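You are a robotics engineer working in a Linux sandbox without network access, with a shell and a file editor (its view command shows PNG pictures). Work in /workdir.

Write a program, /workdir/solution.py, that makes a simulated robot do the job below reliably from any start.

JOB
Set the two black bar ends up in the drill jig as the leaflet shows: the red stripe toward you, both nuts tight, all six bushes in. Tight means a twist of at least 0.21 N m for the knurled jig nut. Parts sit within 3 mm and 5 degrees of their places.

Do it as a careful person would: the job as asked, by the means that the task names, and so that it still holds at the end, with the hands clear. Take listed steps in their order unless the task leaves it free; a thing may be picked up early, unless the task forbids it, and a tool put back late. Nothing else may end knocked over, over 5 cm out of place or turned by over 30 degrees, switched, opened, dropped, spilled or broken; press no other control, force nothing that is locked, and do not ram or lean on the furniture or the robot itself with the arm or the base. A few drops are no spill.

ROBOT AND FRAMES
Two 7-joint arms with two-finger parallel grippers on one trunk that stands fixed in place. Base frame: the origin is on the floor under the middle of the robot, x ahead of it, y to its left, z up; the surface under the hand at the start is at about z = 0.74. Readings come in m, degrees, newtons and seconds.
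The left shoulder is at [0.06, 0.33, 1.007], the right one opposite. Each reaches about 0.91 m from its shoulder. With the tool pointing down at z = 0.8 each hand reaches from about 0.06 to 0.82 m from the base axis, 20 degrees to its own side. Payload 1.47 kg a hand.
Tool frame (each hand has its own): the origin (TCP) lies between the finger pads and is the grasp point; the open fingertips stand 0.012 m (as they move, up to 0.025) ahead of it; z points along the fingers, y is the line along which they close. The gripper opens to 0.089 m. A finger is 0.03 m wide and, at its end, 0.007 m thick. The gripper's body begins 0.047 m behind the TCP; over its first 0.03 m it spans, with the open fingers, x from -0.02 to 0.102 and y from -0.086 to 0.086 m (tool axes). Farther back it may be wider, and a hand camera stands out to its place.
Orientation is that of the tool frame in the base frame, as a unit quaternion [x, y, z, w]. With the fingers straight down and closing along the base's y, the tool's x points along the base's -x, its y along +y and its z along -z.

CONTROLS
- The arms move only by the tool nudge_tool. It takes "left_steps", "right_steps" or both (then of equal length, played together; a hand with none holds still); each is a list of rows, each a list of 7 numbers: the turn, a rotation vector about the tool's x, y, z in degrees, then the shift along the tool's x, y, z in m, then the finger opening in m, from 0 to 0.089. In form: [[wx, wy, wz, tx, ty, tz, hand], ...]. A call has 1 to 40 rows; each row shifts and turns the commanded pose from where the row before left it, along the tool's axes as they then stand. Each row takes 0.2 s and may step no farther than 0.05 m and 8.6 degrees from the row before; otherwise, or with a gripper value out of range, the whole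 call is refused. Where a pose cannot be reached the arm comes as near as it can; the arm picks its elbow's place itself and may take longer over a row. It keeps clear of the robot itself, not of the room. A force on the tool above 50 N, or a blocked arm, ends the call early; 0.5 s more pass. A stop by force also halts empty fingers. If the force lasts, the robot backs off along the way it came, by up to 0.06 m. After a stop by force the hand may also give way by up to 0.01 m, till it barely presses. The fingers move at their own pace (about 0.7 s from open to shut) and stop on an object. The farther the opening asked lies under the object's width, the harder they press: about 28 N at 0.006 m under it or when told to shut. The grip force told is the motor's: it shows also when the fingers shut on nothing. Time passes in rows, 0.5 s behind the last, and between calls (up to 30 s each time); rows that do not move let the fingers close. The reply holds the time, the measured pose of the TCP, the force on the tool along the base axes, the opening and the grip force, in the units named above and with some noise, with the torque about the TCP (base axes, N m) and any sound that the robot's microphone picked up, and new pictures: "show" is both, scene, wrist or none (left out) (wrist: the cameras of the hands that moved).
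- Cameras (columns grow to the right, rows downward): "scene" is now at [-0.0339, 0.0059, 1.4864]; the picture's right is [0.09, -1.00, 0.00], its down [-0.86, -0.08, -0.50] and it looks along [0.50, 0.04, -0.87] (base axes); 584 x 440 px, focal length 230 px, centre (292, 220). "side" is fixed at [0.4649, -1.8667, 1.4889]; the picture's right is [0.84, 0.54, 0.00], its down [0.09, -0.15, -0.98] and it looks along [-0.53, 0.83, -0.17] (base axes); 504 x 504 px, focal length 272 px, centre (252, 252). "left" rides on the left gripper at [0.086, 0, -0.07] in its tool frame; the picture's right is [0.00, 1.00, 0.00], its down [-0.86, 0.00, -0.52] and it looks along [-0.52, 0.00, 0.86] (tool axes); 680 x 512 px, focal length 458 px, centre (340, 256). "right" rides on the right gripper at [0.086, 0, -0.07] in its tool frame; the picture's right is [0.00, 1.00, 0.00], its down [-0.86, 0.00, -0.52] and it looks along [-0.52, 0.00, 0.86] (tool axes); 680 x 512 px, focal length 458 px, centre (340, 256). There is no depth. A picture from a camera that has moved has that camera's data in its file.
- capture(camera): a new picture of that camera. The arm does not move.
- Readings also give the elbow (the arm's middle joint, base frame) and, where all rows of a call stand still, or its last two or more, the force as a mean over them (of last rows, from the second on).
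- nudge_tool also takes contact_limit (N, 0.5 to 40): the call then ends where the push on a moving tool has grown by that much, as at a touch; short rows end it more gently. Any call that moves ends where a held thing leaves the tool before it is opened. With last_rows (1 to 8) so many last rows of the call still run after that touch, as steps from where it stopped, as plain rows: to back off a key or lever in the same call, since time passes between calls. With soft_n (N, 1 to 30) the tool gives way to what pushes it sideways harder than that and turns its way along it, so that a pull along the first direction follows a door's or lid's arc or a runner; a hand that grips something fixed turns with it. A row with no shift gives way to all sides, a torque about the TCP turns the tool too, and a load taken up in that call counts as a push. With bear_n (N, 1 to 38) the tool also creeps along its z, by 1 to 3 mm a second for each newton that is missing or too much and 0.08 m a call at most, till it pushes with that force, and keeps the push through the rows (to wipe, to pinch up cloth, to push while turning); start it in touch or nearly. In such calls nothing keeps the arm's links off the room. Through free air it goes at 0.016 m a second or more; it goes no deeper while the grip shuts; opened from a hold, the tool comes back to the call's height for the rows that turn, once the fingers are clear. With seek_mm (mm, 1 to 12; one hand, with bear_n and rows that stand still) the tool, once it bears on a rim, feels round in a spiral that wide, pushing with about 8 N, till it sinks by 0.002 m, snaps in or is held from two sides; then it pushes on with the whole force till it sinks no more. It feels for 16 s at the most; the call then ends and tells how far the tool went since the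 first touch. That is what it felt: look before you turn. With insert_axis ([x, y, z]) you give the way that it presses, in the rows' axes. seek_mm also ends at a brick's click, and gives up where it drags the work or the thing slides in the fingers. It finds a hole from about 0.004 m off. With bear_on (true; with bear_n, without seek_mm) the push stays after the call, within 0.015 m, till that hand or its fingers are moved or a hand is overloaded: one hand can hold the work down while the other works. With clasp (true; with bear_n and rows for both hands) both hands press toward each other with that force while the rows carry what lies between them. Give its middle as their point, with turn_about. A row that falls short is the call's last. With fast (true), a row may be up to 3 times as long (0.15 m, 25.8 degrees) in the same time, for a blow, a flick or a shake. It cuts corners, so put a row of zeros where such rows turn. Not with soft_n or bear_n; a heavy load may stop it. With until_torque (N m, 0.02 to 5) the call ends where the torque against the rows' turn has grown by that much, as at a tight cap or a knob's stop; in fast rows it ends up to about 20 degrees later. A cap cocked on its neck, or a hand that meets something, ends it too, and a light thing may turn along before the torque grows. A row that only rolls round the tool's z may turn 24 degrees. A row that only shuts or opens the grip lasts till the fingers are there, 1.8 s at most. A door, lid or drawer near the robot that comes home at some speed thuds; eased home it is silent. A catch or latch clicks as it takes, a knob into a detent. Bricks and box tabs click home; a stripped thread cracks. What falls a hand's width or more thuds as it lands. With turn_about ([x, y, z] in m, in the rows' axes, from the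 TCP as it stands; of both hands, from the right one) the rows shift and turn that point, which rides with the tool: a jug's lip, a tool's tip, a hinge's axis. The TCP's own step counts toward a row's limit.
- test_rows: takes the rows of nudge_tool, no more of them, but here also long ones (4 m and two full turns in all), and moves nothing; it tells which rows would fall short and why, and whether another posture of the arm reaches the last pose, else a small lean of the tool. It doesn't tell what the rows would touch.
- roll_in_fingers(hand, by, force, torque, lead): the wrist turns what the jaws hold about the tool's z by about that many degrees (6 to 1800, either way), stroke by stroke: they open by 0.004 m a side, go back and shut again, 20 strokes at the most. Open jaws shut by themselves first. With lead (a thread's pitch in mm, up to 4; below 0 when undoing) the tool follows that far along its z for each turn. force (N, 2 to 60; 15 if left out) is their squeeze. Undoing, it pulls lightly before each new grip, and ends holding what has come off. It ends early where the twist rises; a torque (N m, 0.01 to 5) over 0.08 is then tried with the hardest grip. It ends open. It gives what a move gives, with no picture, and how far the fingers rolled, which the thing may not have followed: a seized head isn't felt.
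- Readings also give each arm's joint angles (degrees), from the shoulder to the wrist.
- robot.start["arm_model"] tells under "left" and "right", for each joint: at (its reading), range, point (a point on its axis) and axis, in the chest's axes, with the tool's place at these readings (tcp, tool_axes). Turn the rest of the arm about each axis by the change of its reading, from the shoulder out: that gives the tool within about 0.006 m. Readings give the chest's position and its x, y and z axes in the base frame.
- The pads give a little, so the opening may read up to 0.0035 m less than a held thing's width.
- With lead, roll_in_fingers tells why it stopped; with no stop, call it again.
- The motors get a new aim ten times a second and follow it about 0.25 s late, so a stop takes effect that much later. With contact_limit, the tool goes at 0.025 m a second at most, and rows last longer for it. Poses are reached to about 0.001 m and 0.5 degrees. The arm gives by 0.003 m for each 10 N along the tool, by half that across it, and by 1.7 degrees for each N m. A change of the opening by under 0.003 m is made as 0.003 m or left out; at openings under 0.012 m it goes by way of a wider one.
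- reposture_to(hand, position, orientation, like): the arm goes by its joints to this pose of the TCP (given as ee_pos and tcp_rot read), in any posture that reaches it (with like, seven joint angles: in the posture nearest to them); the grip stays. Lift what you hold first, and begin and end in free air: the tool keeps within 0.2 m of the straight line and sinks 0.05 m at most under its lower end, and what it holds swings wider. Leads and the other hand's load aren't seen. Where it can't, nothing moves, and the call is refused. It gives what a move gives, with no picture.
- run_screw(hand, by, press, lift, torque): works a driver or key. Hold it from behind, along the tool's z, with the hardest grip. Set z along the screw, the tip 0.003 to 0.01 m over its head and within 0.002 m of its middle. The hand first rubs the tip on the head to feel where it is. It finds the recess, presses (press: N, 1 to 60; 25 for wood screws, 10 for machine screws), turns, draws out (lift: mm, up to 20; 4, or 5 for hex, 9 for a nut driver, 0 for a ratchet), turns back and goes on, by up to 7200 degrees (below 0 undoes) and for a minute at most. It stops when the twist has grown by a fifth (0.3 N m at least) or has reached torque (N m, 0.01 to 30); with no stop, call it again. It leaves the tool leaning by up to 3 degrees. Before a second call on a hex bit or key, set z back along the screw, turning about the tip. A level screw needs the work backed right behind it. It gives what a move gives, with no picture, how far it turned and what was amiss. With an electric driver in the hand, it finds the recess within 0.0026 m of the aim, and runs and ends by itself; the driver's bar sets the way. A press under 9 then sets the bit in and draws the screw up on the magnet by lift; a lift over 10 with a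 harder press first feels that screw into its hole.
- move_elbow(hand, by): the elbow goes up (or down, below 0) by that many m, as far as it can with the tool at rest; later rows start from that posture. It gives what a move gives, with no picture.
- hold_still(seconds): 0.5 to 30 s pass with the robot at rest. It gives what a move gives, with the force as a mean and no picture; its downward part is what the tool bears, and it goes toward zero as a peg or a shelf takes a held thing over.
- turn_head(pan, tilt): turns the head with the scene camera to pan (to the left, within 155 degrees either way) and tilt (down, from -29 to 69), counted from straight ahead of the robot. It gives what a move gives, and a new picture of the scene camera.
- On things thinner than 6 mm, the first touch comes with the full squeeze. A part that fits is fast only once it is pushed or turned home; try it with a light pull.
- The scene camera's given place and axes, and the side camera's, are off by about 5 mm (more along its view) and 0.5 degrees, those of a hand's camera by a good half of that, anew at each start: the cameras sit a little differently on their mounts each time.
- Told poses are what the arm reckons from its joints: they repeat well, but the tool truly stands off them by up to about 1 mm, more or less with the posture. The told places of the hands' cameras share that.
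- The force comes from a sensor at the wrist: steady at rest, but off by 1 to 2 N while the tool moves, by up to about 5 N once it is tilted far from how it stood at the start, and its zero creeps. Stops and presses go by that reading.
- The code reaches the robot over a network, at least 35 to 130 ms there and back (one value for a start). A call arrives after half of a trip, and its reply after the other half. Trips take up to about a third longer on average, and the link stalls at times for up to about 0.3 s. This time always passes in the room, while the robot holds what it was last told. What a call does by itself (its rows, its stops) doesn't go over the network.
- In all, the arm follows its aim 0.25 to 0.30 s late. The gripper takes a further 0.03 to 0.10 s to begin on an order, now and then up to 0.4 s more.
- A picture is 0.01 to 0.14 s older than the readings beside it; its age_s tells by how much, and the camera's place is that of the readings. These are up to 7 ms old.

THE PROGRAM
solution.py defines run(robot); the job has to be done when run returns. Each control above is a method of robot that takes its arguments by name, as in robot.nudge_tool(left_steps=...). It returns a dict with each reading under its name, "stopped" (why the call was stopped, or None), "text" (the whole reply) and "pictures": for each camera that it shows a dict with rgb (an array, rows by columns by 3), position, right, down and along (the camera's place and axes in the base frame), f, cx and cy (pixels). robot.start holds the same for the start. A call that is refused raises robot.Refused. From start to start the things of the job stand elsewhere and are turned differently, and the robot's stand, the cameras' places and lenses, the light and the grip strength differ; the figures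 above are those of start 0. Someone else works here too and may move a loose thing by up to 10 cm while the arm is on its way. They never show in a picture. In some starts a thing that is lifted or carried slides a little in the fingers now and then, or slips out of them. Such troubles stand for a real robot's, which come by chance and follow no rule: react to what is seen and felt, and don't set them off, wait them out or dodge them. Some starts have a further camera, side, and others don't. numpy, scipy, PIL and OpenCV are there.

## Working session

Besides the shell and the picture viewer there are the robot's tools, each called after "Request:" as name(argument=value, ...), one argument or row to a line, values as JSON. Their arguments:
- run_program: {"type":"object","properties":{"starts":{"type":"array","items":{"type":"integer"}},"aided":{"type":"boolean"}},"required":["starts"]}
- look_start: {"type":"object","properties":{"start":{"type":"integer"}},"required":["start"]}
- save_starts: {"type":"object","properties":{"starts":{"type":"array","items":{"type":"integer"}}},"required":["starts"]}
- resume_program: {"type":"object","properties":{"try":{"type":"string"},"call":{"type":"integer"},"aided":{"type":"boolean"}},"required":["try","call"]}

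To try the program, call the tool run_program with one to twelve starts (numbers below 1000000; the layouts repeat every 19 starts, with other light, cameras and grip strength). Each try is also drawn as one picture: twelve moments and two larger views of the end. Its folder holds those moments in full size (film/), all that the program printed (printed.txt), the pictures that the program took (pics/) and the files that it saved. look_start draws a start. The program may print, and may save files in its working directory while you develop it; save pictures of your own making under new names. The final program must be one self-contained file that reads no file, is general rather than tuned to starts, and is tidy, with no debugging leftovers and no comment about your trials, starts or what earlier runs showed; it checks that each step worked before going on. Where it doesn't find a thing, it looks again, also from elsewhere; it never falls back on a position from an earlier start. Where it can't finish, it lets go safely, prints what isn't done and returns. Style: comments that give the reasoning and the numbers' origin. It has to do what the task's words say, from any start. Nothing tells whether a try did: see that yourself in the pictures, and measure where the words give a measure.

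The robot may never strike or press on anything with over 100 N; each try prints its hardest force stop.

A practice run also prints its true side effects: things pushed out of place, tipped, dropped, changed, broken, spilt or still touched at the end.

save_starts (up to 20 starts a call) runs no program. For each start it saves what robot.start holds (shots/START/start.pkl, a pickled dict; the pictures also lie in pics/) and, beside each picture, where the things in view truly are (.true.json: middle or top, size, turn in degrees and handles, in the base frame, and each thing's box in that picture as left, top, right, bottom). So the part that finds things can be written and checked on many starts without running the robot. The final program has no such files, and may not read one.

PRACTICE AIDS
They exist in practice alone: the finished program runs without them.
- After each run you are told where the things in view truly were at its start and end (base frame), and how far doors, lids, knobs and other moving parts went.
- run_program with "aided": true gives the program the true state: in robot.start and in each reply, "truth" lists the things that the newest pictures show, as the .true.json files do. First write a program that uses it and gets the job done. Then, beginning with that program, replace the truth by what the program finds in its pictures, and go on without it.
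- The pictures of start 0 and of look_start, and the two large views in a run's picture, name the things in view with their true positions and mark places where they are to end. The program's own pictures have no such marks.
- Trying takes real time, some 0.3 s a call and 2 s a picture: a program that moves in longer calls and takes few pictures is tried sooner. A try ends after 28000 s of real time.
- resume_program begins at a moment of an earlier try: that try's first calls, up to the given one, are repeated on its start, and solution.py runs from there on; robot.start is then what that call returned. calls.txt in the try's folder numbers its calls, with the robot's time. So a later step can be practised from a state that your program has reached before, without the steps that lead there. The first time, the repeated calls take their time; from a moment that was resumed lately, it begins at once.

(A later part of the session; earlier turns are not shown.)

```bash
cd /workdir && cat src/p0_head.py src/p1_arm.py
```

```text
"""Sets two black bar ends up in the drill jig, in the order of the leaflet.

Everything is found with the two hand cameras: colour gives a part's rough
place, and its edges, fitted to a model of its shape, give the exact one.
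Lengths are in metres and poses are 4 x 4 matrices in the base frame.  The
parts' and the gripper's sizes were measured in close pictures of them.
"""
from contextlib import suppress
from dataclasses import dataclass
from functools import cache, cached_property
from itertools import product

import cv2
import numpy as np
from scipy.spatial import ConvexHull, cKDTree
from scipy.spatial.transform import Rotation

MM = 0.001
BENCH = 0.74                # height of the bench top
HANDS = ("left", "right")
UP = np.array([0.0, 0.0, 1.0])


class Trouble(Exception):
    """A step didn't work; the text says what was seen or felt."""


class Lost(Trouble):
    """A part has got away, and may lie anyhow."""


class OutOfReach(Trouble):
    """An arm can't get to a pose, and hasn't tried to."""


# --------------------------------------------------------------------- poses

def pose(x=0.0, y=0.0, z=0.0, yaw=0.0, pitch=0.0, roll=0.0):
    """A shift, and turns in degrees about z, then the new y, then the new x."""
    out = np.eye(4)
    out[:3, :3] = Rotation.from_euler("ZYX", [yaw, pitch, roll], degrees=True).as_matrix()
    out[:3, 3] = x, y, z
    return out


def tool_pose(x, y, z, yaw=0.0, lean=0.0):
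    """Fingers down, the camera facing along yaw; lean lowers the camera's look."""
    return pose(x, y, z, yaw, lean) @ np.diag([-1.0, 1.0, -1.0, 1.0])


def shifted(frame, shift):
    out = frame.copy()
    out[:3, 3] += shift
    return out


def at_height(frame, z):
    return shifted(frame, UP * (z - frame[2, 3]))


def apply(frame, points):
    return points @ frame[:3, :3].T + frame[:3, 3]


def inverse(frame):
    return np.linalg.inv(frame)


def yaw_of(frame):
    return np.degrees(np.arctan2(frame[1, 0], frame[0, 0]))


def upright(frame):
    return frame[2, 2] > 0.9


def lowest(shape, frame):
    return apply(frame, shape.corners)[:, 2].min()


def turn_between(first, second):
    """The turn from one pose to another, in degrees about the first one's axes."""
    return Rotation.from_matrix(first[:3, :3].T @ second[:3, :3]).as_rotvec(degrees=True)


def distance(first, second):
    return np.linalg.norm(first[:3, 3] - second[:3, 3])


def unit(vectors):
    return vectors / np.maximum(np.linalg.norm(vectors, axis=-1, keepdims=True), 1e-12)
# ---------------------------------------------------------------------- arms

def tip_length(opening):
    """How far the fingertips stand ahead of the TCP: they swing on 55 mm links."""
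    return np.sqrt(0.055 ** 2 - (opening / 2 - 0.009) ** 2) - 0.030


def hand_balls(opening):
    """Balls (x, y, z, radius in the tool frame) that enclose the hand."""
    half, tip = opening / 2, tip_length(opening)
    balls = [(-0.042, 0, -0.100, 0.028), (0.088, 0, -0.075, 0.024)]     # back box, camera
    for side in (1, -1):
        balls += [(0, side * (half + 0.004), tip - 0.014, 0.017),       # finger
                  (0, side * (half + 0.026), tip - 0.068, 0.025),       # knuckle
                  (0, side * 0.022, -0.075, 0.036), (0, side * 0.012, -0.125, 0.043)]
    return np.array(balls)


class Arm:
    """One arm's kinematics, for many postures at a time (angles in radians)."""

    # The third joint's angle sets where the elbow is; these are the ones tried.
    SWIVELS = np.radians([0, 20, -20, 40, -40, 60, -60, 80, -80])

    def __init__(self, start, hand):
        model = start["arm_model"][hand]
        chest, origin = np.array(start["chest axes"]).T, np.array(start["chest position"])
        self.zero = np.radians(model["at"])
        self.limits = np.radians(model["range"])
        self.points = np.array(model["point"]) @ chest.T + origin
        self.axes = unit(np.array(model["axis"]) @ chest.T)
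        self.shoulder = self.points[1]
        self.tool = np.eye(4)
        self.tool[:3, :3] = Rotation.from_matrix(chest @ np.array(model["tool_axes"]).T).as_matrix()
        self.tool[:3, 3] = chest @ model["tcp"] + origin

    def forward(self, angles):
        """The tool's poses, and a point on and the direction of each joint's axis."""
        frames = np.tile(np.eye(4), (len(angles), 1, 1))
        points, axes = [], []
        for joint, (point, axis) in enumerate(zip(self.points, self.axes)):
            points.append(frames[:, :3, :3] @ point + frames[:, :3, 3])
            axes.append(frames[:, :3, :3] @ axis)
            cross = np.cross(np.eye(3), axis)
            by = (angles[:, joint] - self.zero[joint])[:, None, None]
            step = np.tile(np.eye(4), (len(angles), 1, 1))
            step[:, :3, :3] += np.sin(by) * cross + (1 - np.cos(by)) * (cross @ cross)
            step[:, :3, 3] = point - step[:, :3, :3] @ point
            frames = frames @ step
        return frames @ self.tool, np.stack(points, 1), np.stack(axes, 1)

    def postures(self, goals):
        """Angles [goal, swivel, joint] that reach the goals, and which of them do."""
        shape = (len(goals), len(self.SWIVELS))
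        goals = np.repeat(np.array(goals), shape[1], axis=0)
        away = goals[:, :2, 3] - self.shoulder[:2]
        angles = np.tile(np.radians([0.0, 15, 0, 100, 0, 65, 0]), (len(goals), 1))
        angles[:, 2] = np.tile(self.SWIVELS, shape[0])
        angles[:, 0] = self.axes[0, 2] * np.arctan2(away[:, 1], away[:, 0]) - angles[:, 2]
        for count in range(30):
            tools, points, axes = self.forward(angles)
            turn = Rotation.from_matrix(goals[:, :3, :3] @ tools[:, :3, :3].transpose(0, 2, 1))
            miss = np.hstack([goals[:, :3, 3] - tools[:, :3, 3], 0.3 * turn.as_rotvec()])
            if count == 0:              # the wrist alone takes up the yaw
                angles[:, 6] = (turn.as_rotvec() * axes[:, 6]).sum(1)
                continue
            moves = np.concatenate([np.cross(axes, tools[:, None, :3, 3] - points), 0.3 * axes], 2)
            moves[:, 2] = 0
            square = moves.transpose(0, 2, 1) @ moves + 1e-4 * np.eye(6)
            step = (moves @ np.linalg.solve(square, miss[..., None]))[..., 0]
            angles += step * np.minimum(1, 0.4 / (np.abs(step).max(1, keepdims=True) + 1e-12))
        angles = (angles + np.pi) % (2 * np.pi) - np.pi
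        # Stay 3 degrees off the stops, so that fine moves remain possible, and
        # keep the elbow bent: near the stretched arm (under 30 degrees) it is clumsy.
        spare = np.minimum(angles - self.limits[:, 0], self.limits[:, 1] - angles).min(1)
        good = (np.abs(miss).max(1) < 2e-4) & (spare > np.radians(3)) & (angles[:, 3] > np.radians(30))
        return angles.reshape(*shape, 7), good.reshape(shape)

    def balls(self, angles, carried):
        """Centres [posture, ball, 3] and radii of the arm and of balls on the tool."""
        tools, points, axes = self.forward(angles)
        shoulder, upper, elbow, wrist, flange = (points[:, i] for i in (1, 2, 3, 4, 6))
        along = axes[:, 4] * np.sign(((wrist - elbow) * axes[:, 4]).sum(1))[:, None]
        corner = wrist - 0.3425 * along             # where the forearm's axis begins
        head = flange - 0.097 * tools[:, :3, 2]     # the top of the last joint
        # The links bulge out sideways at the joints, each to one side of the arm.
        links = [(shoulder, 0.09), (0.7 * shoulder + 0.3 * upper + 0.06 * axes[:, 1], 0.065),
                 (0.3 * shoulder + 0.7 * upper, 0.06), (elbow - 0.03 * axes[:, 3], 0.06),
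                 (elbow + 0.07 * axes[:, 3], 0.06), (corner + 0.06 * axes[:, 3], 0.06),
                 (corner + 0.09 * along, 0.065), (corner + 0.18 * along, 0.055),
                 (wrist - 0.07 * along - 0.055 * axes[:, 5], 0.055),
                 (wrist - 0.06 * axes[:, 5], 0.055), (wrist + 0.012 * axes[:, 5], 0.052),
                 (head + 0.008 * axes[:, 5], 0.052), (flange - 0.03 * tools[:, :3, 2], 0.046)]
        on_tool = carried[:, :3] @ tools[:, :3, :3].transpose(0, 2, 1) + tools[:, None, :3, 3]
        centres = np.concatenate([np.stack([c for c, _ in links], 1), on_tool], 1)
        return centres, np.concatenate([[r for _, r in links], carried[:, 3]])
```

```bash
cd /workdir && cat src/p2_shapes.py src/p3_view.py
```

```text
# -------------------------------------------------------------------- shapes

class Shape:
    """A rigid thing, given in mm: convex solids, and the edges that show in pictures."""

    def __init__(self):
        self.solids, self.rods = [], []
        self.points = self.tangents = self.facing = np.zeros((0, 3))

    def solid(self, corners):
        corners = np.array(corners, float) * MM
        self.solids.append((corners, np.unique(ConvexHull(corners).equations.round(7), axis=0)))
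        return self

    def box(self, xs, ys, zs):
        return self.solid([(x, y, z) for x in xs for y in ys for z in zs])

    def rod(self, start, end, radius, outline=True):
        """A cylinder; its outline is an edge that depends on where it is seen from."""
        start, end = np.array(start, float), np.array(end, float)
        ring = radius * self._circle(end - start, 20)
        if outline:
            self.rods.append((start * MM, end * MM, radius * MM))
        return self.solid(np.vstack([start + ring, end + ring]))

    def post(self, low, high, radius, outline=True):
        return self.rod((0, 0, low), (0, 0, high), radius, outline)

    def rim(self, centre, radius, axis=UP, side=0):
        """A round edge; with side (1 or -1) it counts only when seen from that way along its axis."""
        axis = unit(np.array(axis, float))
        ring = self._circle(axis, int(16 + 2.5 * radius))
        return self._edge((centre + radius * ring) * MM, np.cross(axis, ring), side * axis)

    def line(self, *corners):
        """Straight edges from corner to corner."""
        corners = np.array(corners, float)
        for start, end in zip(corners, corners[1:]):
            count = int(2 * np.sqrt(np.linalg.norm(end - start)))
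            points = start + np.outer((np.arange(count) + 1) / (count + 1), end - start)
            self._edge(points * MM, np.tile(unit(end - start), (count, 1)))
        return self

    def rectangle(self, xs, ys, z):
        return self.line(*[(xs[i], ys[j], z) for i, j in ((0, 0), (1, 0), (1, 1), (0, 1), (0, 0))])

    def _edge(self, points, tangents, facing=(0, 0, 0)):
        self.points = np.vstack([self.points, points])
        self.tangents = np.vstack([self.tangents, tangents])
        self.facing = np.vstack([self.facing, np.tile(facing, (len(points), 1))])
        return self

    @staticmethod
    def _circle(axis, count):
        first = unit(np.cross(axis, (0.0, 1.0, 0.0)))
        angles = np.linspace(0, 2 * np.pi, count, endpoint=False)
        return np.outer(np.cos(angles), first) + np.outer(np.sin(angles), np.cross(unit(axis), first))

    def outside(self, points):
        """How far points lie outside of the solids (less than that off a corner; below 0 inside)."""
        return np.min([(planes[:, :3] @ points.T + planes[:, 3:]).max(0) for _, planes in self.solids], axis=0)

    def gap(self, points):
        """How far the nearest of many points lies outside, if that is under 20 mm."""
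        near = (points > self.corners.min(0) - 0.02) & (points < self.corners.max(0) + 0.02)
        return self.outside(points[near.all(1)]).min(initial=0.02)

    @cached_property
    def corners(self):
        return np.vstack([corners for corners, _ in self.solids])

    @cached_property
    def skin(self):
        """Points about 2.5 mm apart all over the solids, to keep the fingers clear of."""
        points = []
        for corners, _ in self.solids:
            for a, b, c in corners[ConvexHull(corners).simplices]:
                count = int(max(np.linalg.norm(v) for v in (b - a, c - a, c - b)) / (2.5 * MM)) + 2
                u, v = (grid.ravel() for grid in np.meshgrid(*[np.linspace(0, 1, count)] * 2))
                inside = u + v < 1.001
                points.append(a + np.outer(u[inside], b - a) + np.outer(v[inside], c - a))
        points = np.vstack(points)
        return points[np.unique((points / (2 * MM)).round(), axis=0, return_index=True)[1]]

    def edges(self, eye):
        """Points on the edges that are seen from eye, and the edges' directions there."""
        faced = ((eye - self.points) * self.facing).sum(1) >= 0
        points, tangents = [self.points[faced]], [self.tangents[faced]]
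        for start, end, radius in self.rods:
            axis = unit(end - start)
            toward = eye - start - axis * ((eye - start) @ axis)
            slant = radius / np.linalg.norm(toward)
            if slant < 0.5:             # else it is seen end on
                count = int(2 * np.sqrt(np.linalg.norm(end - start) / MM))
                spine = start + np.outer((np.arange(count) + 1) / (count + 1), end - start)
                beside = np.sqrt(1 - slant ** 2) * np.cross(axis, unit(toward))
                points += [spine + radius * (slant * unit(toward) + side * beside) for side in (1, -1)]
                tangents += [np.tile(axis, (2 * count, 1))]
        points, tangents = np.vstack(points), np.vstack(tangents)
        seen = ~self.hides(points, eye, -0.25 * MM)
        return points[seen], tangents[seen]

    def hides(self, points, eye, grown):
        """Which lines of sight, from the points to eye, pass through the solids."""
        hidden = np.zeros(len(points), bool)
        for _, planes in self.solids:
            outside = points @ planes[:, :3].T + planes[:, 3] - grown
            rate = (eye - points) @ planes[:, :3].T
            cross = -outside / np.where(np.abs(rate) < 1e-12, 1e-12, rate)
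            enter = np.where(rate < 0, cross, 0).max(1)
            leave = np.where(rate >= 0, cross, 1).min(1)
            hidden |= np.maximum(enter, 0) < np.minimum(leave, 1)
        return hidden


class Thing:
    """A shape, and where it is.  It goes along with its base: a thing it sits in, or a hand."""

    def __init__(self, shape, frame, base=None):
        self.shape, self.base = shape, base
        self.frame = frame

    @property
    def frame(self):
        return self.place if self.base is None else self.base.frame @ self.place

    @frame.setter
    def frame(self, frame):
        self.place = frame if self.base is None else inverse(self.base.frame) @ frame

    def pass_to(self, base):
        frame, self.base = self.frame, base
        self.frame = frame

    @property
    def skin(self):
        return apply(self.frame, self.shape.skin)

    def outside(self, points):
        return self.shape.outside(apply(inverse(self.frame), points))

    def hides(self, points, eye, grown):
        back = inverse(self.frame)
        return self.shape.hides(apply(back, points), apply(back, eye), grown)


def finger_shape(opening):
    """The fingers and their links, in the tool frame."""
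    half, tip = opening / 2 / MM, tip_length(opening) / MM
    shape = Shape()
    for side in (1, -1):
        shape.box((-15, 15), (side * half, side * (half + 7)), (tip - 42, tip))
        shape.box((-8, 8), (side * half, side * (half + 13)), (tip - 42, tip - 10))
        shape.solid([(x, side * (half + y), tip - z) for x in (-15, 15)
                     for y, z in ((0, 38), (17, 38), (50, 62), (40, 80), (-8, 70))])
    return shape


@cache
def hand_shape(opening):
    """The fingers with the gripper's body, the wrist, and the camera with its box."""
    return (finger_shape(opening).box((-30, 30), (-53, 53), (-130, -47)).post(-230, -130, 48, outline=False)
            .box((-57, -30), (-30, 30), (-118, -80)).box((30, 105), (-14, 14), (-110, -58)))


# The jig's frame lies in the middle of the base's top, x away from the robot.
# A part's frame lies in the middle of its underside.
JIG_TOP = BENCH + 20 * MM
HOLE_X, POCKET_X, LANE_Y = -37.5, 14.5, 35      # spigot hole and saddle pocket of a bar end
STUD_Y, STUD_TOP = 82, 71                       # the studs stand beside the pockets
BLOCK_TOP = BENCH + 21 * MM


def jig_shape():
    shape = Shape().box((-62.5, 62.5), (-100, 100), (-20, 0)).rectangle((-62.5, 62.5), (-100, 100), 0)
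    for side in (1, -1):
        lane, stud = side * LANE_Y, side * STUD_Y
        shape.rim((HOLE_X, lane, 0), 6.2)
        shape.rectangle((POCKET_X - 15.5, POCKET_X + 15.5), (lane - 22.5, lane + 22.5), 0)
        shape.rod((POCKET_X, stud, 0), (POCKET_X, stud, STUD_TOP - 1), 4)
        shape.rim((POCKET_X, stud, STUD_TOP), 3)
    return shape


def plate_shape():
    shape = Shape().box((-28, 28), (-97, 97), (0, 12)).rectangle((-28, 28), (-97, 97), 12)
    shape.line((-28, -20, 12), (-18, -20, 12), (-18, 20, 12), (-28, 20, 12))    # the red stripe
    for side in (1, -1):
        shape.rim((0, side * STUD_Y, 12), 4.5)
        for x, radius in ((-18, 6.2), (0, 5.2), (18, 4.2)):
            shape.rim((x, side * LANE_Y, 12), radius)
    return shape


def saddle_shape():
    """The groove runs along x."""
    shape = Shape()
    for side in (1, -1):
        section = [(0, 0), (side * 22, 0), (side * 22, 28), (side * 13.8, 28), (0, 13.8)]
        shape.solid([(x, y, z) for x in (-15, 15) for y, z in section])
        for x in (-15, 15):
            shape.line(*[(x, y, z) for y, z in section])
        for y, z in section[1:4]:
            shape.line((-15, y, z), (15, y, z))
    return shape


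def bar_shape():
    """The frame lies under the clamp ring; the tube runs along x and bends up by 40 degrees."""
    shape = Shape().post(0, 24, 16.3).rim((0, 0, 24), 16.1).rim((0, 0, 24), 12, side=1)
    shape.rim((0, 0, 0), 16.1, side=-1).rim((0, 0, 0), 12, side=-1)
    shape.box((-28, -15), (-8, 8), (3, 21))                                     # the clamp's lugs
    knee, rise = np.array([98.2, 0, 12.5]), np.array([0.76, 0, 0.65])
    shape.rod((17, 0, 12.5), knee - (12, 0, 0), 11).rod(knee + 10 * rise, knee + 44 * rise, 11)
    shape.rod(knee - (12, 0, 0), knee + 10 * rise, 10.5, outline=False)
    return shape.rim(knee + 45.4 * rise, 9.8, rise)


def ring_shape(low, high, radius, bore, chamfer=0.5):
    """A bored cylinder.  An end shows by its flat face, or from behind by the chamfer's rim."""
    shape = Shape().post(low + chamfer, high - chamfer, radius).post(low, high, radius - chamfer, outline=False)
    for z, out in ((low, -1), (high, 1)):
        shape.rim((0, 0, z), radius - chamfer, side=out).rim((0, 0, z), bore, side=out)
        shape.rim((0, 0, z - out * chamfer), radius, side=-out)
    return shape


def nut_shape():
    """A knurled head on a boss."""
    shape = ring_shape(5, 17, 14.7, 4.6, chamfer=0.7).post(0, 5, 10)
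    return shape.rim((0, 0, 0), 9.7, side=-1).rim((0, 0, 0), 4.6, side=-1)


def bush_shape(radius, bore):
    """A head 11 mm tall on a pin as long, which is 2 mm less in radius and has a 1 mm chamfer."""
    shape = ring_shape(11, 22, radius, bore).post(1, 11, radius - 2).post(0, 1, radius - 3, outline=False)
    return shape.rim((0, 0, 1), radius - 2, side=1).rim((0, 0, 0), radius - 3, side=-1)


def spigot_shape():
    """A pin, a collar, and the post for the bar end's ring."""
    shape = Shape().post(0, 16, 6).post(16, 26, 15).post(26, 46, 11).post(46, 48, 9, outline=False)
    shape.rim((0, 0, 48), 9).rim((0, 0, 46), 11, side=-1)
    return shape.rim((0, 0, 25.7), 14.8).rim((0, 0, 16.3), 14.8).rim((0, 0, 0.3), 5.5)


JIG = jig_shape()
BLOCK = Shape().box((-18, 18), (-220, 220), (-21, 0)).rectangle((-18, 18), (-220, 220), 0)
STRIPE = Shape().box((-28, -18), (-20, 20), (11, 12))       # in the plate's frame
# ------------------------------------------------------------------ pictures

class Camera:
    """What is learnt about a hand's camera in the course of the job."""

    def __init__(self):
        self.mount = np.eye(4)      # its true pose in the frame that the robot tells for it
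        self.wood = None            # the bench's colour in it


class View:
    """One picture of a hand's camera."""

    def __init__(self, picture, camera, tool, opening):
        self.camera, self.tool = camera, tool
        self.fingers = Thing(finger_shape(opening), tool)
        self.rgb = cv2.GaussianBlur(np.asarray(picture["rgb"], np.float32), (0, 0), 0.7)
        self.focal = picture["f"]
        self.centre = np.array([picture["cx"], picture["cy"]]) - 0.5    # of pixel centres
        self.told = np.eye(4)
        axes = np.array([picture[name] for name in ("right", "down", "along")]).T
        self.told[:3, :3] = Rotation.from_matrix(axes).as_matrix()
        self.told[:3, 3] = picture["position"]
        self.plain = np.zeros(self.rgb.shape[:2], bool)                 # pixels that count as no colour

    @property
    def frame(self):
        return self.told @ self.camera.mount

    @property
    def eye(self):
        return self.frame[:3, 3]

    def project(self, points):
        """Pixels (column, row) and depths of points."""
        frame = self.frame
        local = (points - frame[:3, 3]) @ frame[:3, :3]
        depth = np.maximum(local[..., 2], 1e-3)
        return local[..., :2] / depth[..., None] * self.focal + self.centre, depth

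    def ground(self, pixels, z):
        """Where the lines of sight through pixels meet the height z."""
        flat = (np.asarray(pixels, float) - self.centre) / self.focal
        rays = np.concatenate([flat, np.ones_like(flat[..., :1])], -1) @ self.frame[:3, :3].T
        return self.eye + rays * (z - self.eye[2]) / rays[..., 2:]

    def inside(self, pixels, border=3):
        return ((pixels >= border) & (pixels < np.array(self.rgb.shape[1::-1]) - 1 - border)).all(-1)

    def on_map(self, mask, z):
        """For each cell of the map, at the height z, how far it lies in a mask (0 to 1)."""
        frame = self.frame
        lens = np.array([[self.focal, 0, self.centre[0]], [0, self.focal, self.centre[1]], [0, 0, 1]])
        plane = np.array([(0, CELL, 0), (CELL, 0, 0), MAP[0, 0] + UP * z - frame[:3, 3]]).T
        return cv2.warpPerspective(mask.astype(np.float32), lens @ frame[:3, :3].T @ plane, MAP.shape[1::-1],
                                   flags=cv2.INTER_LINEAR | cv2.WARP_INVERSE_MAP)

    def covered(self, things, grown=0, above=0.0):
        """The pixels that things cover, leaving out those of their solids that don't rise above a height."""
        mask = np.zeros(self.rgb.shape[:2], np.uint8)
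        for thing in things:
            for corners in (apply(thing.frame, corners) for corners, _ in thing.shape.solids):
                if corners[:, 2].max() > above + 3 * MM:
                    pixels = np.clip(self.project(corners)[0], -2000, 2000)
                    cv2.fillConvexPoly(mask, cv2.convexHull((pixels * 16).round().astype(np.int32)), 1, shift=4)
        return grow(mask, grown)

    @cached_property
    def clear(self):
        """The pixels that the hand's own fingers leave free (12 px: the mount may be off)."""
        return ~self.covered([self.fingers], 12)

    @cached_property
    def colour(self):
        """Per pixel log(R/G), log(G/B) and log brightness, less those of the bench.

        The two ratios stay the same in a shadow, and the bench takes out the
        camera's colour cast.  The bench is the commonest colour that is brownish.
        """
        logs = np.log(cv2.GaussianBlur(self.rgb, (0, 0), 0.7) + 3)
        colour = np.dstack([logs[..., 0] - logs[..., 1], logs[..., 1] - logs[..., 2], logs.mean(2)])
        if self.camera.wood is None:
            free = colour[self.clear]
            counts, reds, yellows = np.histogram2d(free[:, 0], free[:, 1], 50, [[0.03, 0.53], [0.13, 0.63]])
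            i, j = np.unravel_index(cv2.GaussianBlur(counts, (0, 0), 1.5).argmax(), counts.shape)
            wood = (np.abs(free[:, :2] - (reds[i], yellows[j])) < 0.05).all(1)
            self.camera.wood = np.median(free[wood], axis=0)
        return colour - self.camera.wood

    def mask(self, name):
        """The pixels of a colour.  The bench's own grain stays within 0.06 in both ratios."""
        red, yellow, bright = np.moveaxis(self.colour, 2, 0)
        grey = (yellow < -0.085) & (red > -0.26) & (red < 0.1)
        masks = {"any": lambda: True,
                 "bench": lambda: (np.abs(red) < 0.085) & (np.abs(yellow) < 0.085),
                 "green": lambda: red < -0.26,                          # the jig's base: -0.45
                 "red": lambda: (red > 0.3) & (yellow < 0.3),           # not orange or brass
                 "brass": lambda: (yellow > 0.35) & (red < 0.5),
                 "beech": lambda: (yellow > 0.045) & (yellow < 0.25) & (np.abs(red) < 0.12),
                 "black": lambda: grey & (bright < 0.3),                # its gloss gets that bright
                 "metal": lambda: grey & (bright > -0.4)}               # and its shaded sides that dark
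        return masks[name]() & self.clear & ~self.plain

    def look_past(self, plate):
        """A metal part on the plate shows only by being lighter or darker than the plate's top."""
        top, bright = self.covered([plate]) & self.clear, self.colour[..., 2]
        if top.any():
            self.plain = top & (np.abs(bright - np.median(bright[top])) < 0.1)


def grow(mask, by):
    """A mask grown by some pixels, or shrunk if that is negative."""
    disc = cv2.getStructuringElement(cv2.MORPH_ELLIPSE, (2 * abs(by) + 1,) * 2)
    return (cv2.dilate if by > 0 else cv2.erode)(mask.astype(np.uint8), disc) > 0


def blobs(mask, least):
    """The connected pieces of a mask that have at least so many pixels, the largest first."""
    count, labels, stats, _ = cv2.connectedComponentsWithStats(mask.astype(np.uint8))
    order = 1 + np.argsort(-stats[1:, cv2.CC_STAT_AREA])
    return [labels == i for i in order if stats[i, cv2.CC_STAT_AREA] >= least]


# A map of the bench, with a cell every 2 mm, over all that the arms can reach.
CELL = 2 * MM
MAP = np.stack(np.meshgrid(np.arange(0.1, 0.9, CELL), np.arange(-0.5, 0.7, CELL), [0.0],
                           indexing="ij"), -1)[:, :, 0]


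def chart(views, name, z):
    """The cells of the map that have a colour in any of the views, at the height z."""
    return np.any([view.on_map(view.mask(name), z) > 0.5 for view in views], axis=0)
```

```bash
cd /workdir && cat src/p4_fit.py src/p5_rig.py
```

```text
# ------------------------------------------------------------------- fitting

def visible_edges(view, thing, others):
    """The points of a thing's edges that the picture shows, and the edges' directions."""
    points, tangents = thing.shape.edges(apply(inverse(thing.frame), view.eye))
    points, tangents = apply(thing.frame, points), tangents @ thing.frame[:3, :3].T
    seen = view.inside(view.project(points)[0])
    points, tangents = points[seen], tangents[seen]
    # Edges just beside something nearer would be mixed up with its outline.
    nearer = points + 3 * MM * unit(view.eye - points)
    seen = ~view.fingers.hides(points, view.eye, 0.5 * MM)
    for other in others:
        if other is not thing:
            seen &= ~other.hides(nearer, view.eye, 0.7 * MM)
    return points[seen], tangents[seen]


def match_edges(view, points, tangents, reach):
    """Looks across each edge, reach pixels to either side, for a step in colour.

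    Gives the direction across, how far off the step lies, and whether there is one.
    """
    pixels = view.project(points)[0]
    along = unit(view.project(points + 0.1 * MM * tangents)[0] - pixels)
    across = along[:, ::-1] * (-1, 1)
    steps = np.arange(-reach - 1, reach + 1.01, 0.5)
    profile = 0
    for aside in (-1, 0, 1):
        line = ((pixels + aside * along)[:, None] + across[:, None] * steps[:, None]).astype(np.float32)
        profile += cv2.remap(view.rgb, line[..., 0], line[..., 1], cv2.INTER_CUBIC,
                             borderMode=cv2.BORDER_REPLICATE) / 3
    slope = np.linalg.norm(profile[:, 2:] - profile[:, :-2], axis=2)
    before, here, after, steps = slope[:, :-2], slope[:, 1:-1], slope[:, 2:], steps[2:-2]
    # The pictures' grain gives slopes of up to 3 grey levels a pixel.
    peaks = (here >= before) & (here >= after) & (here > 3)
    best = np.where(peaks, np.sqrt(here) * np.exp(-(steps / reach) ** 2), 0).argmax(1)
    before, here, after = (values[np.arange(len(best)), best] for values in (before, here, after))
    offset = steps[best] + 0.25 * (before - after) / np.minimum(before - 2 * here + after, -1e-6)
    return across, np.clip(offset, -reach, reach), peaks.any(1)


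def twist(amounts):
    """A pose from a shift and a rotation vector."""
    out = shifted(np.eye(4), amounts[:3])
    out[:3, :3] = Rotation.from_rotvec(amounts[3:]).as_matrix()
    return out


def fit(thing, views, slack, others=(), pivot=None, reach=6, calibrate=False):
    """Moves a thing till its edges lie on those in the pictures; gives the share that do.

    slack tells how far off it may be along and about the axes of pivot (its
    own, if none is given), in mm and degrees.  With calibrate the mount of
    the pictures' camera is fitted too: it is off by some 3 mm and 0.3 degrees.
    """
    first, pivot = thing.frame, thing.frame if pivot is None else pivot
    units = np.repeat([MM, np.radians(1)], 3)
    spread = np.maximum(np.concatenate([slack * units, np.repeat([3, 0.3], 3) * units * calibrate]), 1e-9)
    camera, mount = views[0].camera, views[0].camera.mount
    amounts, share = np.zeros(12), 0.0
    for width in np.maximum(np.round(reach * 0.7 ** np.arange(8)), 2):
        rates, offsets, count = [], [], 0
        for view in views:
            points, tangents = visible_edges(view, thing, others)
            if len(points) == 0:
                continue
            across, offset, found = match_edges(view, points, tangents, width)
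            pixels, depth = view.project(points)
            inward = -(across * (pixels - view.centre)).sum(1, keepdims=True)
            pull = (np.hstack([across * view.focal, inward]) / depth[:, None]) @ view.frame[:3, :3].T
            rate = [sign * part @ frame[:3, :3]
                    for sign, frame in ((1, pivot @ twist(amounts[:6])), (-1, view.frame))
                    for part in (pull, np.cross(points - frame[:3, 3], pull))]
            rates.append(np.hstack(rate)[found] * spread)
            offsets.append(offset[found])
            count += len(points)
        if count < 12:
            return 0.0
        rates, offsets = np.vstack(rates), np.concatenate(offsets)
        step = np.zeros(12)
        for _ in range(4):              # least squares that give way to stray matches
            weights = 1 / (1 + ((offsets - rates @ step) / (width / 4)) ** 2)
            step = np.linalg.solve((rates.T * weights) @ rates + np.eye(12),
                                   (rates.T * weights) @ offsets - amounts / spread)
        amounts += step * spread
        share = np.sum(np.abs(offsets - rates @ step) < 0.8) / count
        thing.frame = pivot @ twist(amounts[:6]) @ inverse(pivot) @ first
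        if calibrate:
            camera.mount = mount @ twist(amounts[6:])
    return share


def refit(thing, starts, views, slack, others, **options):
    """Like fit, from each of several poses in turn, till one fits well; keeps the best."""
    best = (-1.0, None)
    for start in starts:
        thing.frame = start
        share = fit(thing, views, slack, others, **options)
        if share > best[0] + 0.03:
            best = share, thing.frame
        if share > 0.8:
            break
    share, thing.frame = best
    return share


def search(shape, colour, stances, views, known, area):
    """Places in an area of the map where a shape's outline fits a patch of colour, the best first.

    stances are poses that it may have, at any place but all at one height.  The
    pictures are laid on the map at that height; what known things cover there
    counts neither for nor against.
    """
    middles = [apply(stance, (shape.corners.min(0) + shape.corners.max(0)) / 2) for stance in stances]
    z = middles[0][2]
    half = int(np.linalg.norm(np.ptp(shape.corners, axis=0)) / 2 / CELL) + 12
    free = [view.clear & ~view.covered(known, 2, lowest(shape, stances[0])) for view in views]
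    seen = np.array([view.on_map(mask, z) for view, mask in zip(views, free)])
    hits = np.array([view.on_map(mask & view.mask(colour), z) for view, mask in zip(views, free)])
    evidence = np.pad(2 * hits - seen, ((0, 0), (half, half), (half, half)))
    least = 0.3 * ConvexHull(apply(stances[0], shape.corners)[:, :2]).volume / CELL ** 2
    places = []
    for blob in blobs((hits.max(0) > 0.5) & area, least):
        left, top, width, height = cv2.boundingRect(blob.astype(np.uint8))
        centre = MAP[blob].mean(0) + UP * z
        shown = seen[:, blob].mean(1)
        best = (0.0, None)
        for stance, middle in zip(stances, middles):
            scores = np.zeros((height, width))
            for index in np.flatnonzero(shown > 0.1):
                eye = views[index].eye - centre
                outline = np.zeros((2 * half + 1,) * 2, np.uint8)
                for corners, _ in shape.solids:
                    rays = apply(stance, corners) - middle - eye
                    cells = (eye - rays * eye[2] / rays[:, 2:])[:, 1::-1] / CELL + half
                    cv2.fillConvexPoly(outline, cv2.convexHull((cells * 16).round().astype(np.int32)), 1, shift=4)
                inside, around = grow(outline, -1), grow(outline, 3) > outline
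                pattern = (inside / inside.sum() - around / around.sum()).astype(np.float32)
                window = evidence[index, top:top + height + 2 * half, left:left + width + 2 * half]
                scores += cv2.matchTemplate(window, pattern, cv2.TM_CCORR) / 2 / max(shown.sum(), 1)
            if scores.max() > best[0]:
                row, column = np.unravel_index(scores.argmax(), scores.shape)
                best = scores.max(), shifted(stance, MAP[top + row, left + column] - middle * (1, 1, 0))
        places.append(best)
    return [frame for score, frame in sorted(places, key=lambda place: -place[0]) if score > 0.25]


def agreement(thing, colour, views, known):
    """The share of a colour within a thing's outline, less its share just outside."""
    counts, corners = np.zeros((2, 2)), apply(thing.frame, thing.shape.corners)
    # What it stands in doesn't hide it.
    others = [other for other in known if other is not thing and other.outside(corners).min() > -4 * MM]
    for view in views:
        outline = view.covered([thing])
        free = view.clear & ~view.covered(others, 2, lowest(thing.shape, thing.frame))
        mask = view.mask(colour)
        for row, region in enumerate((grow(outline, -1) & free, grow(outline, 6) & ~grow(outline, 2) & free)):
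            counts[row] += np.sum(mask & region), np.sum(region)
    inside, around = counts[:, 0] / np.maximum(counts[:, 1], 30)
    return inside - around
# ---------------------------------------------------------------- the robot

OPEN = 0.089
OVER_ALL = JIG_TOP + (STUD_TOP + 8) * MM    # nothing on the bench but the leaflets is as tall


class Room:
    """What the arms have to keep off: the wall on the left, and the leaflets."""

    def __init__(self, views):
        # The wall stands 20 mm beyond the bench's left edge.
        bench = blobs(grow(grow(chart(views, "bench", BENCH), -2), 2), 1)[0]
        self.edge = np.percentile(np.where(bench, MAP[..., 1], -1).max(1)[bench.any(1)], 90)
        self.wall = self.edge + 20 * MM
        self.leaflets = cKDTree(np.zeros((0, 3)))
        self.area = None

    def survey(self, views):
        """Finds the part of the bench where things may lie, and the leaflets behind it."""
        bench = blobs(grow(grow(chart(views, "bench", BENCH), -2), 2), 1)[0]
        # In places the floor before the bench has its colour, too.
        front = np.percentile(np.where(bench, MAP[..., 0], 9).min(0)[bench.any(0)], 65)
        top = chart(views, "any", BENCH) & (MAP[..., 0] > front) & (MAP[..., 1] < self.edge - 0.005)
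        # The leaflets are all that is over 60 mm wide behind the jig.
        jig = MAP[blobs(chart(views, "green", JIG_TOP), 1)[0]].mean(0)
        covered = top & ~bench & (MAP[..., 0] > jig[0] + 0.085)
        wide = covered & grow(cv2.morphologyEx(covered.astype(np.uint8), cv2.MORPH_OPEN, np.ones((31, 31))), 6)
        self.area = grow(top & ~np.maximum.accumulate(wide), -7)
        # They are 265 mm tall and lean back by 20 degrees.
        columns = np.flatnonzero(wide.any(0))[::2]
        foot = MAP[wide.argmax(0)[columns], columns] + UP * BENCH
        slope = np.outer(np.arange(0, 0.27, 0.005), (np.tan(np.radians(20)), 0, 1))
        self.leaflets = cKDTree((foot[:, None] + slope).reshape(-1, 3))

    def blank_leaflets(self, views):
        """The parts that are drawn on the leaflets look much like real ones, so those pixels don't count."""
        for view in views:
            pixels = view.project(self.leaflets.data)[0]
            columns, rows = pixels[view.inside(pixels, 0)].astype(int).T
            mask = np.zeros_like(view.clear)
            mask[rows, columns] = True
            view.clear &= ~grow(grow(mask, 12), -10)

    def gaps(self, centres, radii):
        """How far balls are from the wall and the leaflets."""
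        near = self.leaflets.query(centres, distance_upper_bound=0.15)[0]
        return np.minimum(self.wall - centres[..., 1], near) - radii


class Hand:
    """One arm with its gripper and camera.  The two hands share the newest readings."""

    def __init__(self, robot, name, readings):
        self.robot, self.name, self.readings = robot, name, readings
        self.arm, self.camera = Arm(robot.start, name), Camera()
        self.side = 1 if name == "left" else -1
        self.opening = OPEN             # as last asked for
        self.aim = self.tool            # the pose last asked for; rows start from there
        self.part = self.grip = None    # what it holds, and how
        self.room = self.other = None
        self.at_work = True             # if not, plans count on the other arm's making way
        # Out of the other arm's way: the left hand goes up, since the wall is beside it.
        self.berth = tool_pose(0.42, 0.30, 1.5, 180, 50) if name == "left" else tool_pose(0.30, -0.42, 1.15, 60)
        self.parked = self.arm.postures([self.berth])[0][:, 0]

    def read(self, what):
        return np.array(self.readings[f"{self.name}_{what}"])

    @property
    def tool(self):
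        out = shifted(np.eye(4), self.read("ee_pos"))
        out[:3, :3] = Rotation.from_quat(self.read("tcp_rot")).as_matrix()
        return out

    frame = tool                        # as the base of what it holds

    @property
    def angles(self):
        return np.radians(self.read("joint angles"))

    def call(self, control, **arguments):
        reply = getattr(self.robot, control)(**arguments)
        self.readings.update(reply)
        if self.part and not self.grip.fits(self.read("width")):
            part = self.part
            self.let_go(None)
            self.aim = self.tool
            raise Lost(f"the {part} has left the fingers")
        return reply

    def let_go(self, base):
        """Notes that what it held now rests on base."""
        self.part.pass_to(base)
        self.part = self.grip = None

    def nudge(self, rows, **options):
        rows = [[float(value) for value in (*row, self.opening)] for row in rows]
        return self.call("nudge_tool", **{f"{self.name}_steps": rows}, **options)

    def rows_to(self, goal, step):
        turn, shift = turn_between(self.aim, goal), goal[:3, 3] - self.aim[:3, 3]
        count = int(np.clip(np.ceil(max(np.linalg.norm(shift) / step, np.linalg.norm(turn) / 8)), 1, 40))
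        turned = Rotation.from_rotvec(np.outer(np.arange(count) / count, turn), degrees=True)
        return [(*turn / count, *shift / count @ self.aim[:3, :3] @ axes) for axes in turned.as_matrix()]

    def move(self, goal, step=0.025):
        """Goes straight to a pose through free air, by so much a row."""
        rows, self.aim = self.rows_to(goal, step), goal
        stopped = self.nudge(rows)["stopped"]
        if stopped:
            self.aim = self.tool
            raise Trouble(f"the {self.name} hand was stopped: {stopped}")

    def feel(self, goal, step, force):
        """Goes straight toward a pose till it meets so many N; tells whether it did."""
        way = unit(goal[:3, 3] - self.aim[:3, 3])
        rows, self.aim = self.rows_to(goal, step), goal
        touched = self.nudge(rows, contact_limit=force)["stopped"] is not None
        if touched:                     # the aim stays on its line, as far along as the tool got
            self.aim = shifted(goal, way * (way @ (self.tool[:3, 3] - goal[:3, 3])))
        return touched

    def settle(self, goal):
        """Goes to a pose, and takes out some of the up to 1 mm that the arm misses it by."""
        self.move(goal, 3 * MM)
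        for _ in range(3):
            miss = (self.tool[:3, 3] - goal[:3, 3]) * (1, 1, 0)
            if np.linalg.norm(miss) < 0.45 * MM:
                return
            self.aim = shifted(self.aim, 0.6 * miss)
            self.move(goal)

    def set_fingers(self, opening):
        self.opening = float(np.clip(opening, 0, OPEN))
        self.nudge(np.zeros((2, 6)))
        return float(self.read("width"))

    def view(self, reply):
        return View(reply["pictures"][self.name], self.camera, self.tool, float(self.read("width")))

    def look(self):
        """Takes a picture once the arm has come to rest."""
        return self.view(self.nudge(np.zeros((1, 6)), show="wrist"))

    # Longer ways are gone by the joints, since only so the elbow's place can be chosen.

    def balls(self, angles, opening=None):
        carried = hand_balls(opening or self.read("width"))
        if self.part:
            corners = apply(self.part.place, self.part.shape.corners)
            carried = np.vstack([carried, np.pad(corners, ((0, 0), (0, 1)))])
        return self.arm.balls(angles, carried)

    def gaps(self, angles, opening=None):
        """For each posture, how far the arm is from the room and the other arm, and its lowest point."""
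        centres, radii = self.balls(angles, opening)
        others, their_radii = self.other.balls(self.other.angles[None] if self.at_work else self.other.parked)
        apart = np.linalg.norm(centres[:, :, None] - others[0], axis=3) - their_radii
        gaps = np.minimum(self.room.gaps(centres, radii), apart.min(2) - radii - 0.02)
        return gaps, (centres[..., 2] - radii).min(1)

    def rate(self, goals, opening=None):
        """The postures [goal, swivel] for the goals, and their costs (infinite: of no use)."""
        angles, good = self.arm.postures(goals)
        gaps = self.gaps(angles[good], opening)[0]
        limits = self.arm.limits
        spare = np.minimum(angles[good] - limits[:, 0], limits[:, 1] - angles[good]).min(1)
        # The elbow (the first eight balls) may end 25 mm from where it is meant to.
        cramped = np.exp(-gaps.min(1) / 0.015) + np.exp(-gaps[:, 1:8].min(1) / 0.04)
        costs = np.full(good.shape, np.inf)
        costs[good] = np.where(gaps.min(1) < 0, np.inf, 4 * cramped + 4 * np.exp(-spare / 0.2)
                               + 0.5 * np.abs(angles[good][:, 2]))
        return angles, costs

    def passable(self, stops):
        """Whether the way through some postures keeps 15 mm off everything, or as far as its ends do."""
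        stops = [self.angles, *stops]
        gaps, heights = self.gaps(np.vstack([np.linspace(a, b, 25) for a, b in zip(stops, stops[1:])]))
        gaps = gaps.min(1)
        return gaps.min() > min(0.017, gaps[0], gaps[-1]) - 0.002 and heights.min() > min(OVER_ALL, heights[0] - MM)

    def travel(self, goal, *later):
        """Goes to a pose, in a posture that also suits the poses that are to follow."""
        angles, costs = self.rate([goal, *later])
        costs = costs.max(0) + 0.2 * np.abs(angles[0] - self.angles)[:, :6].sum(1)
        ends = [angles[0, i] for i in np.argsort(costs)[:3] if np.isfinite(costs[i])]
        hubs, hub_costs = self.rate([tool_pose(0.38, self.side * 0.17, 1.05)])
        hubs = hubs[0, np.isfinite(hub_costs[0])]
        for end in ends:
            detours = [[np.append(hub[:6], roll), end] for hub in hubs
                       for roll in ((self.angles[6] + end[6]) / 2, self.angles[6], end[6])]
            for stops in [[end]] + detours:
                if self.passable(stops) and all(self._reposture(stop) for stop in stops):
                    return
        raise OutOfReach(f"the {self.name} arm finds no clear way to {goal[:3, 3].round(3)}")

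    def _reposture(self, angles):
        goal = self.arm.forward(angles[None])[0][0]
        try:
            stopped = self.call("reposture_to", hand=self.name, position=goal[:3, 3].tolist(),
                                orientation=Rotation.from_matrix(goal[:3, :3]).as_quat().tolist(),
                                like=np.degrees(angles).tolist())["stopped"]
        except self.robot.Refused:
            return False
        finally:
            self.aim = goal if distance(goal, self.tool) < 2 * MM else self.tool
        if stopped:
            raise Trouble(f"the {self.name} arm was stopped on its way: {stopped}")
        return True

    def park(self):
        self.travel(self.berth)
        self.at_work, self.other.at_work = False, True
```

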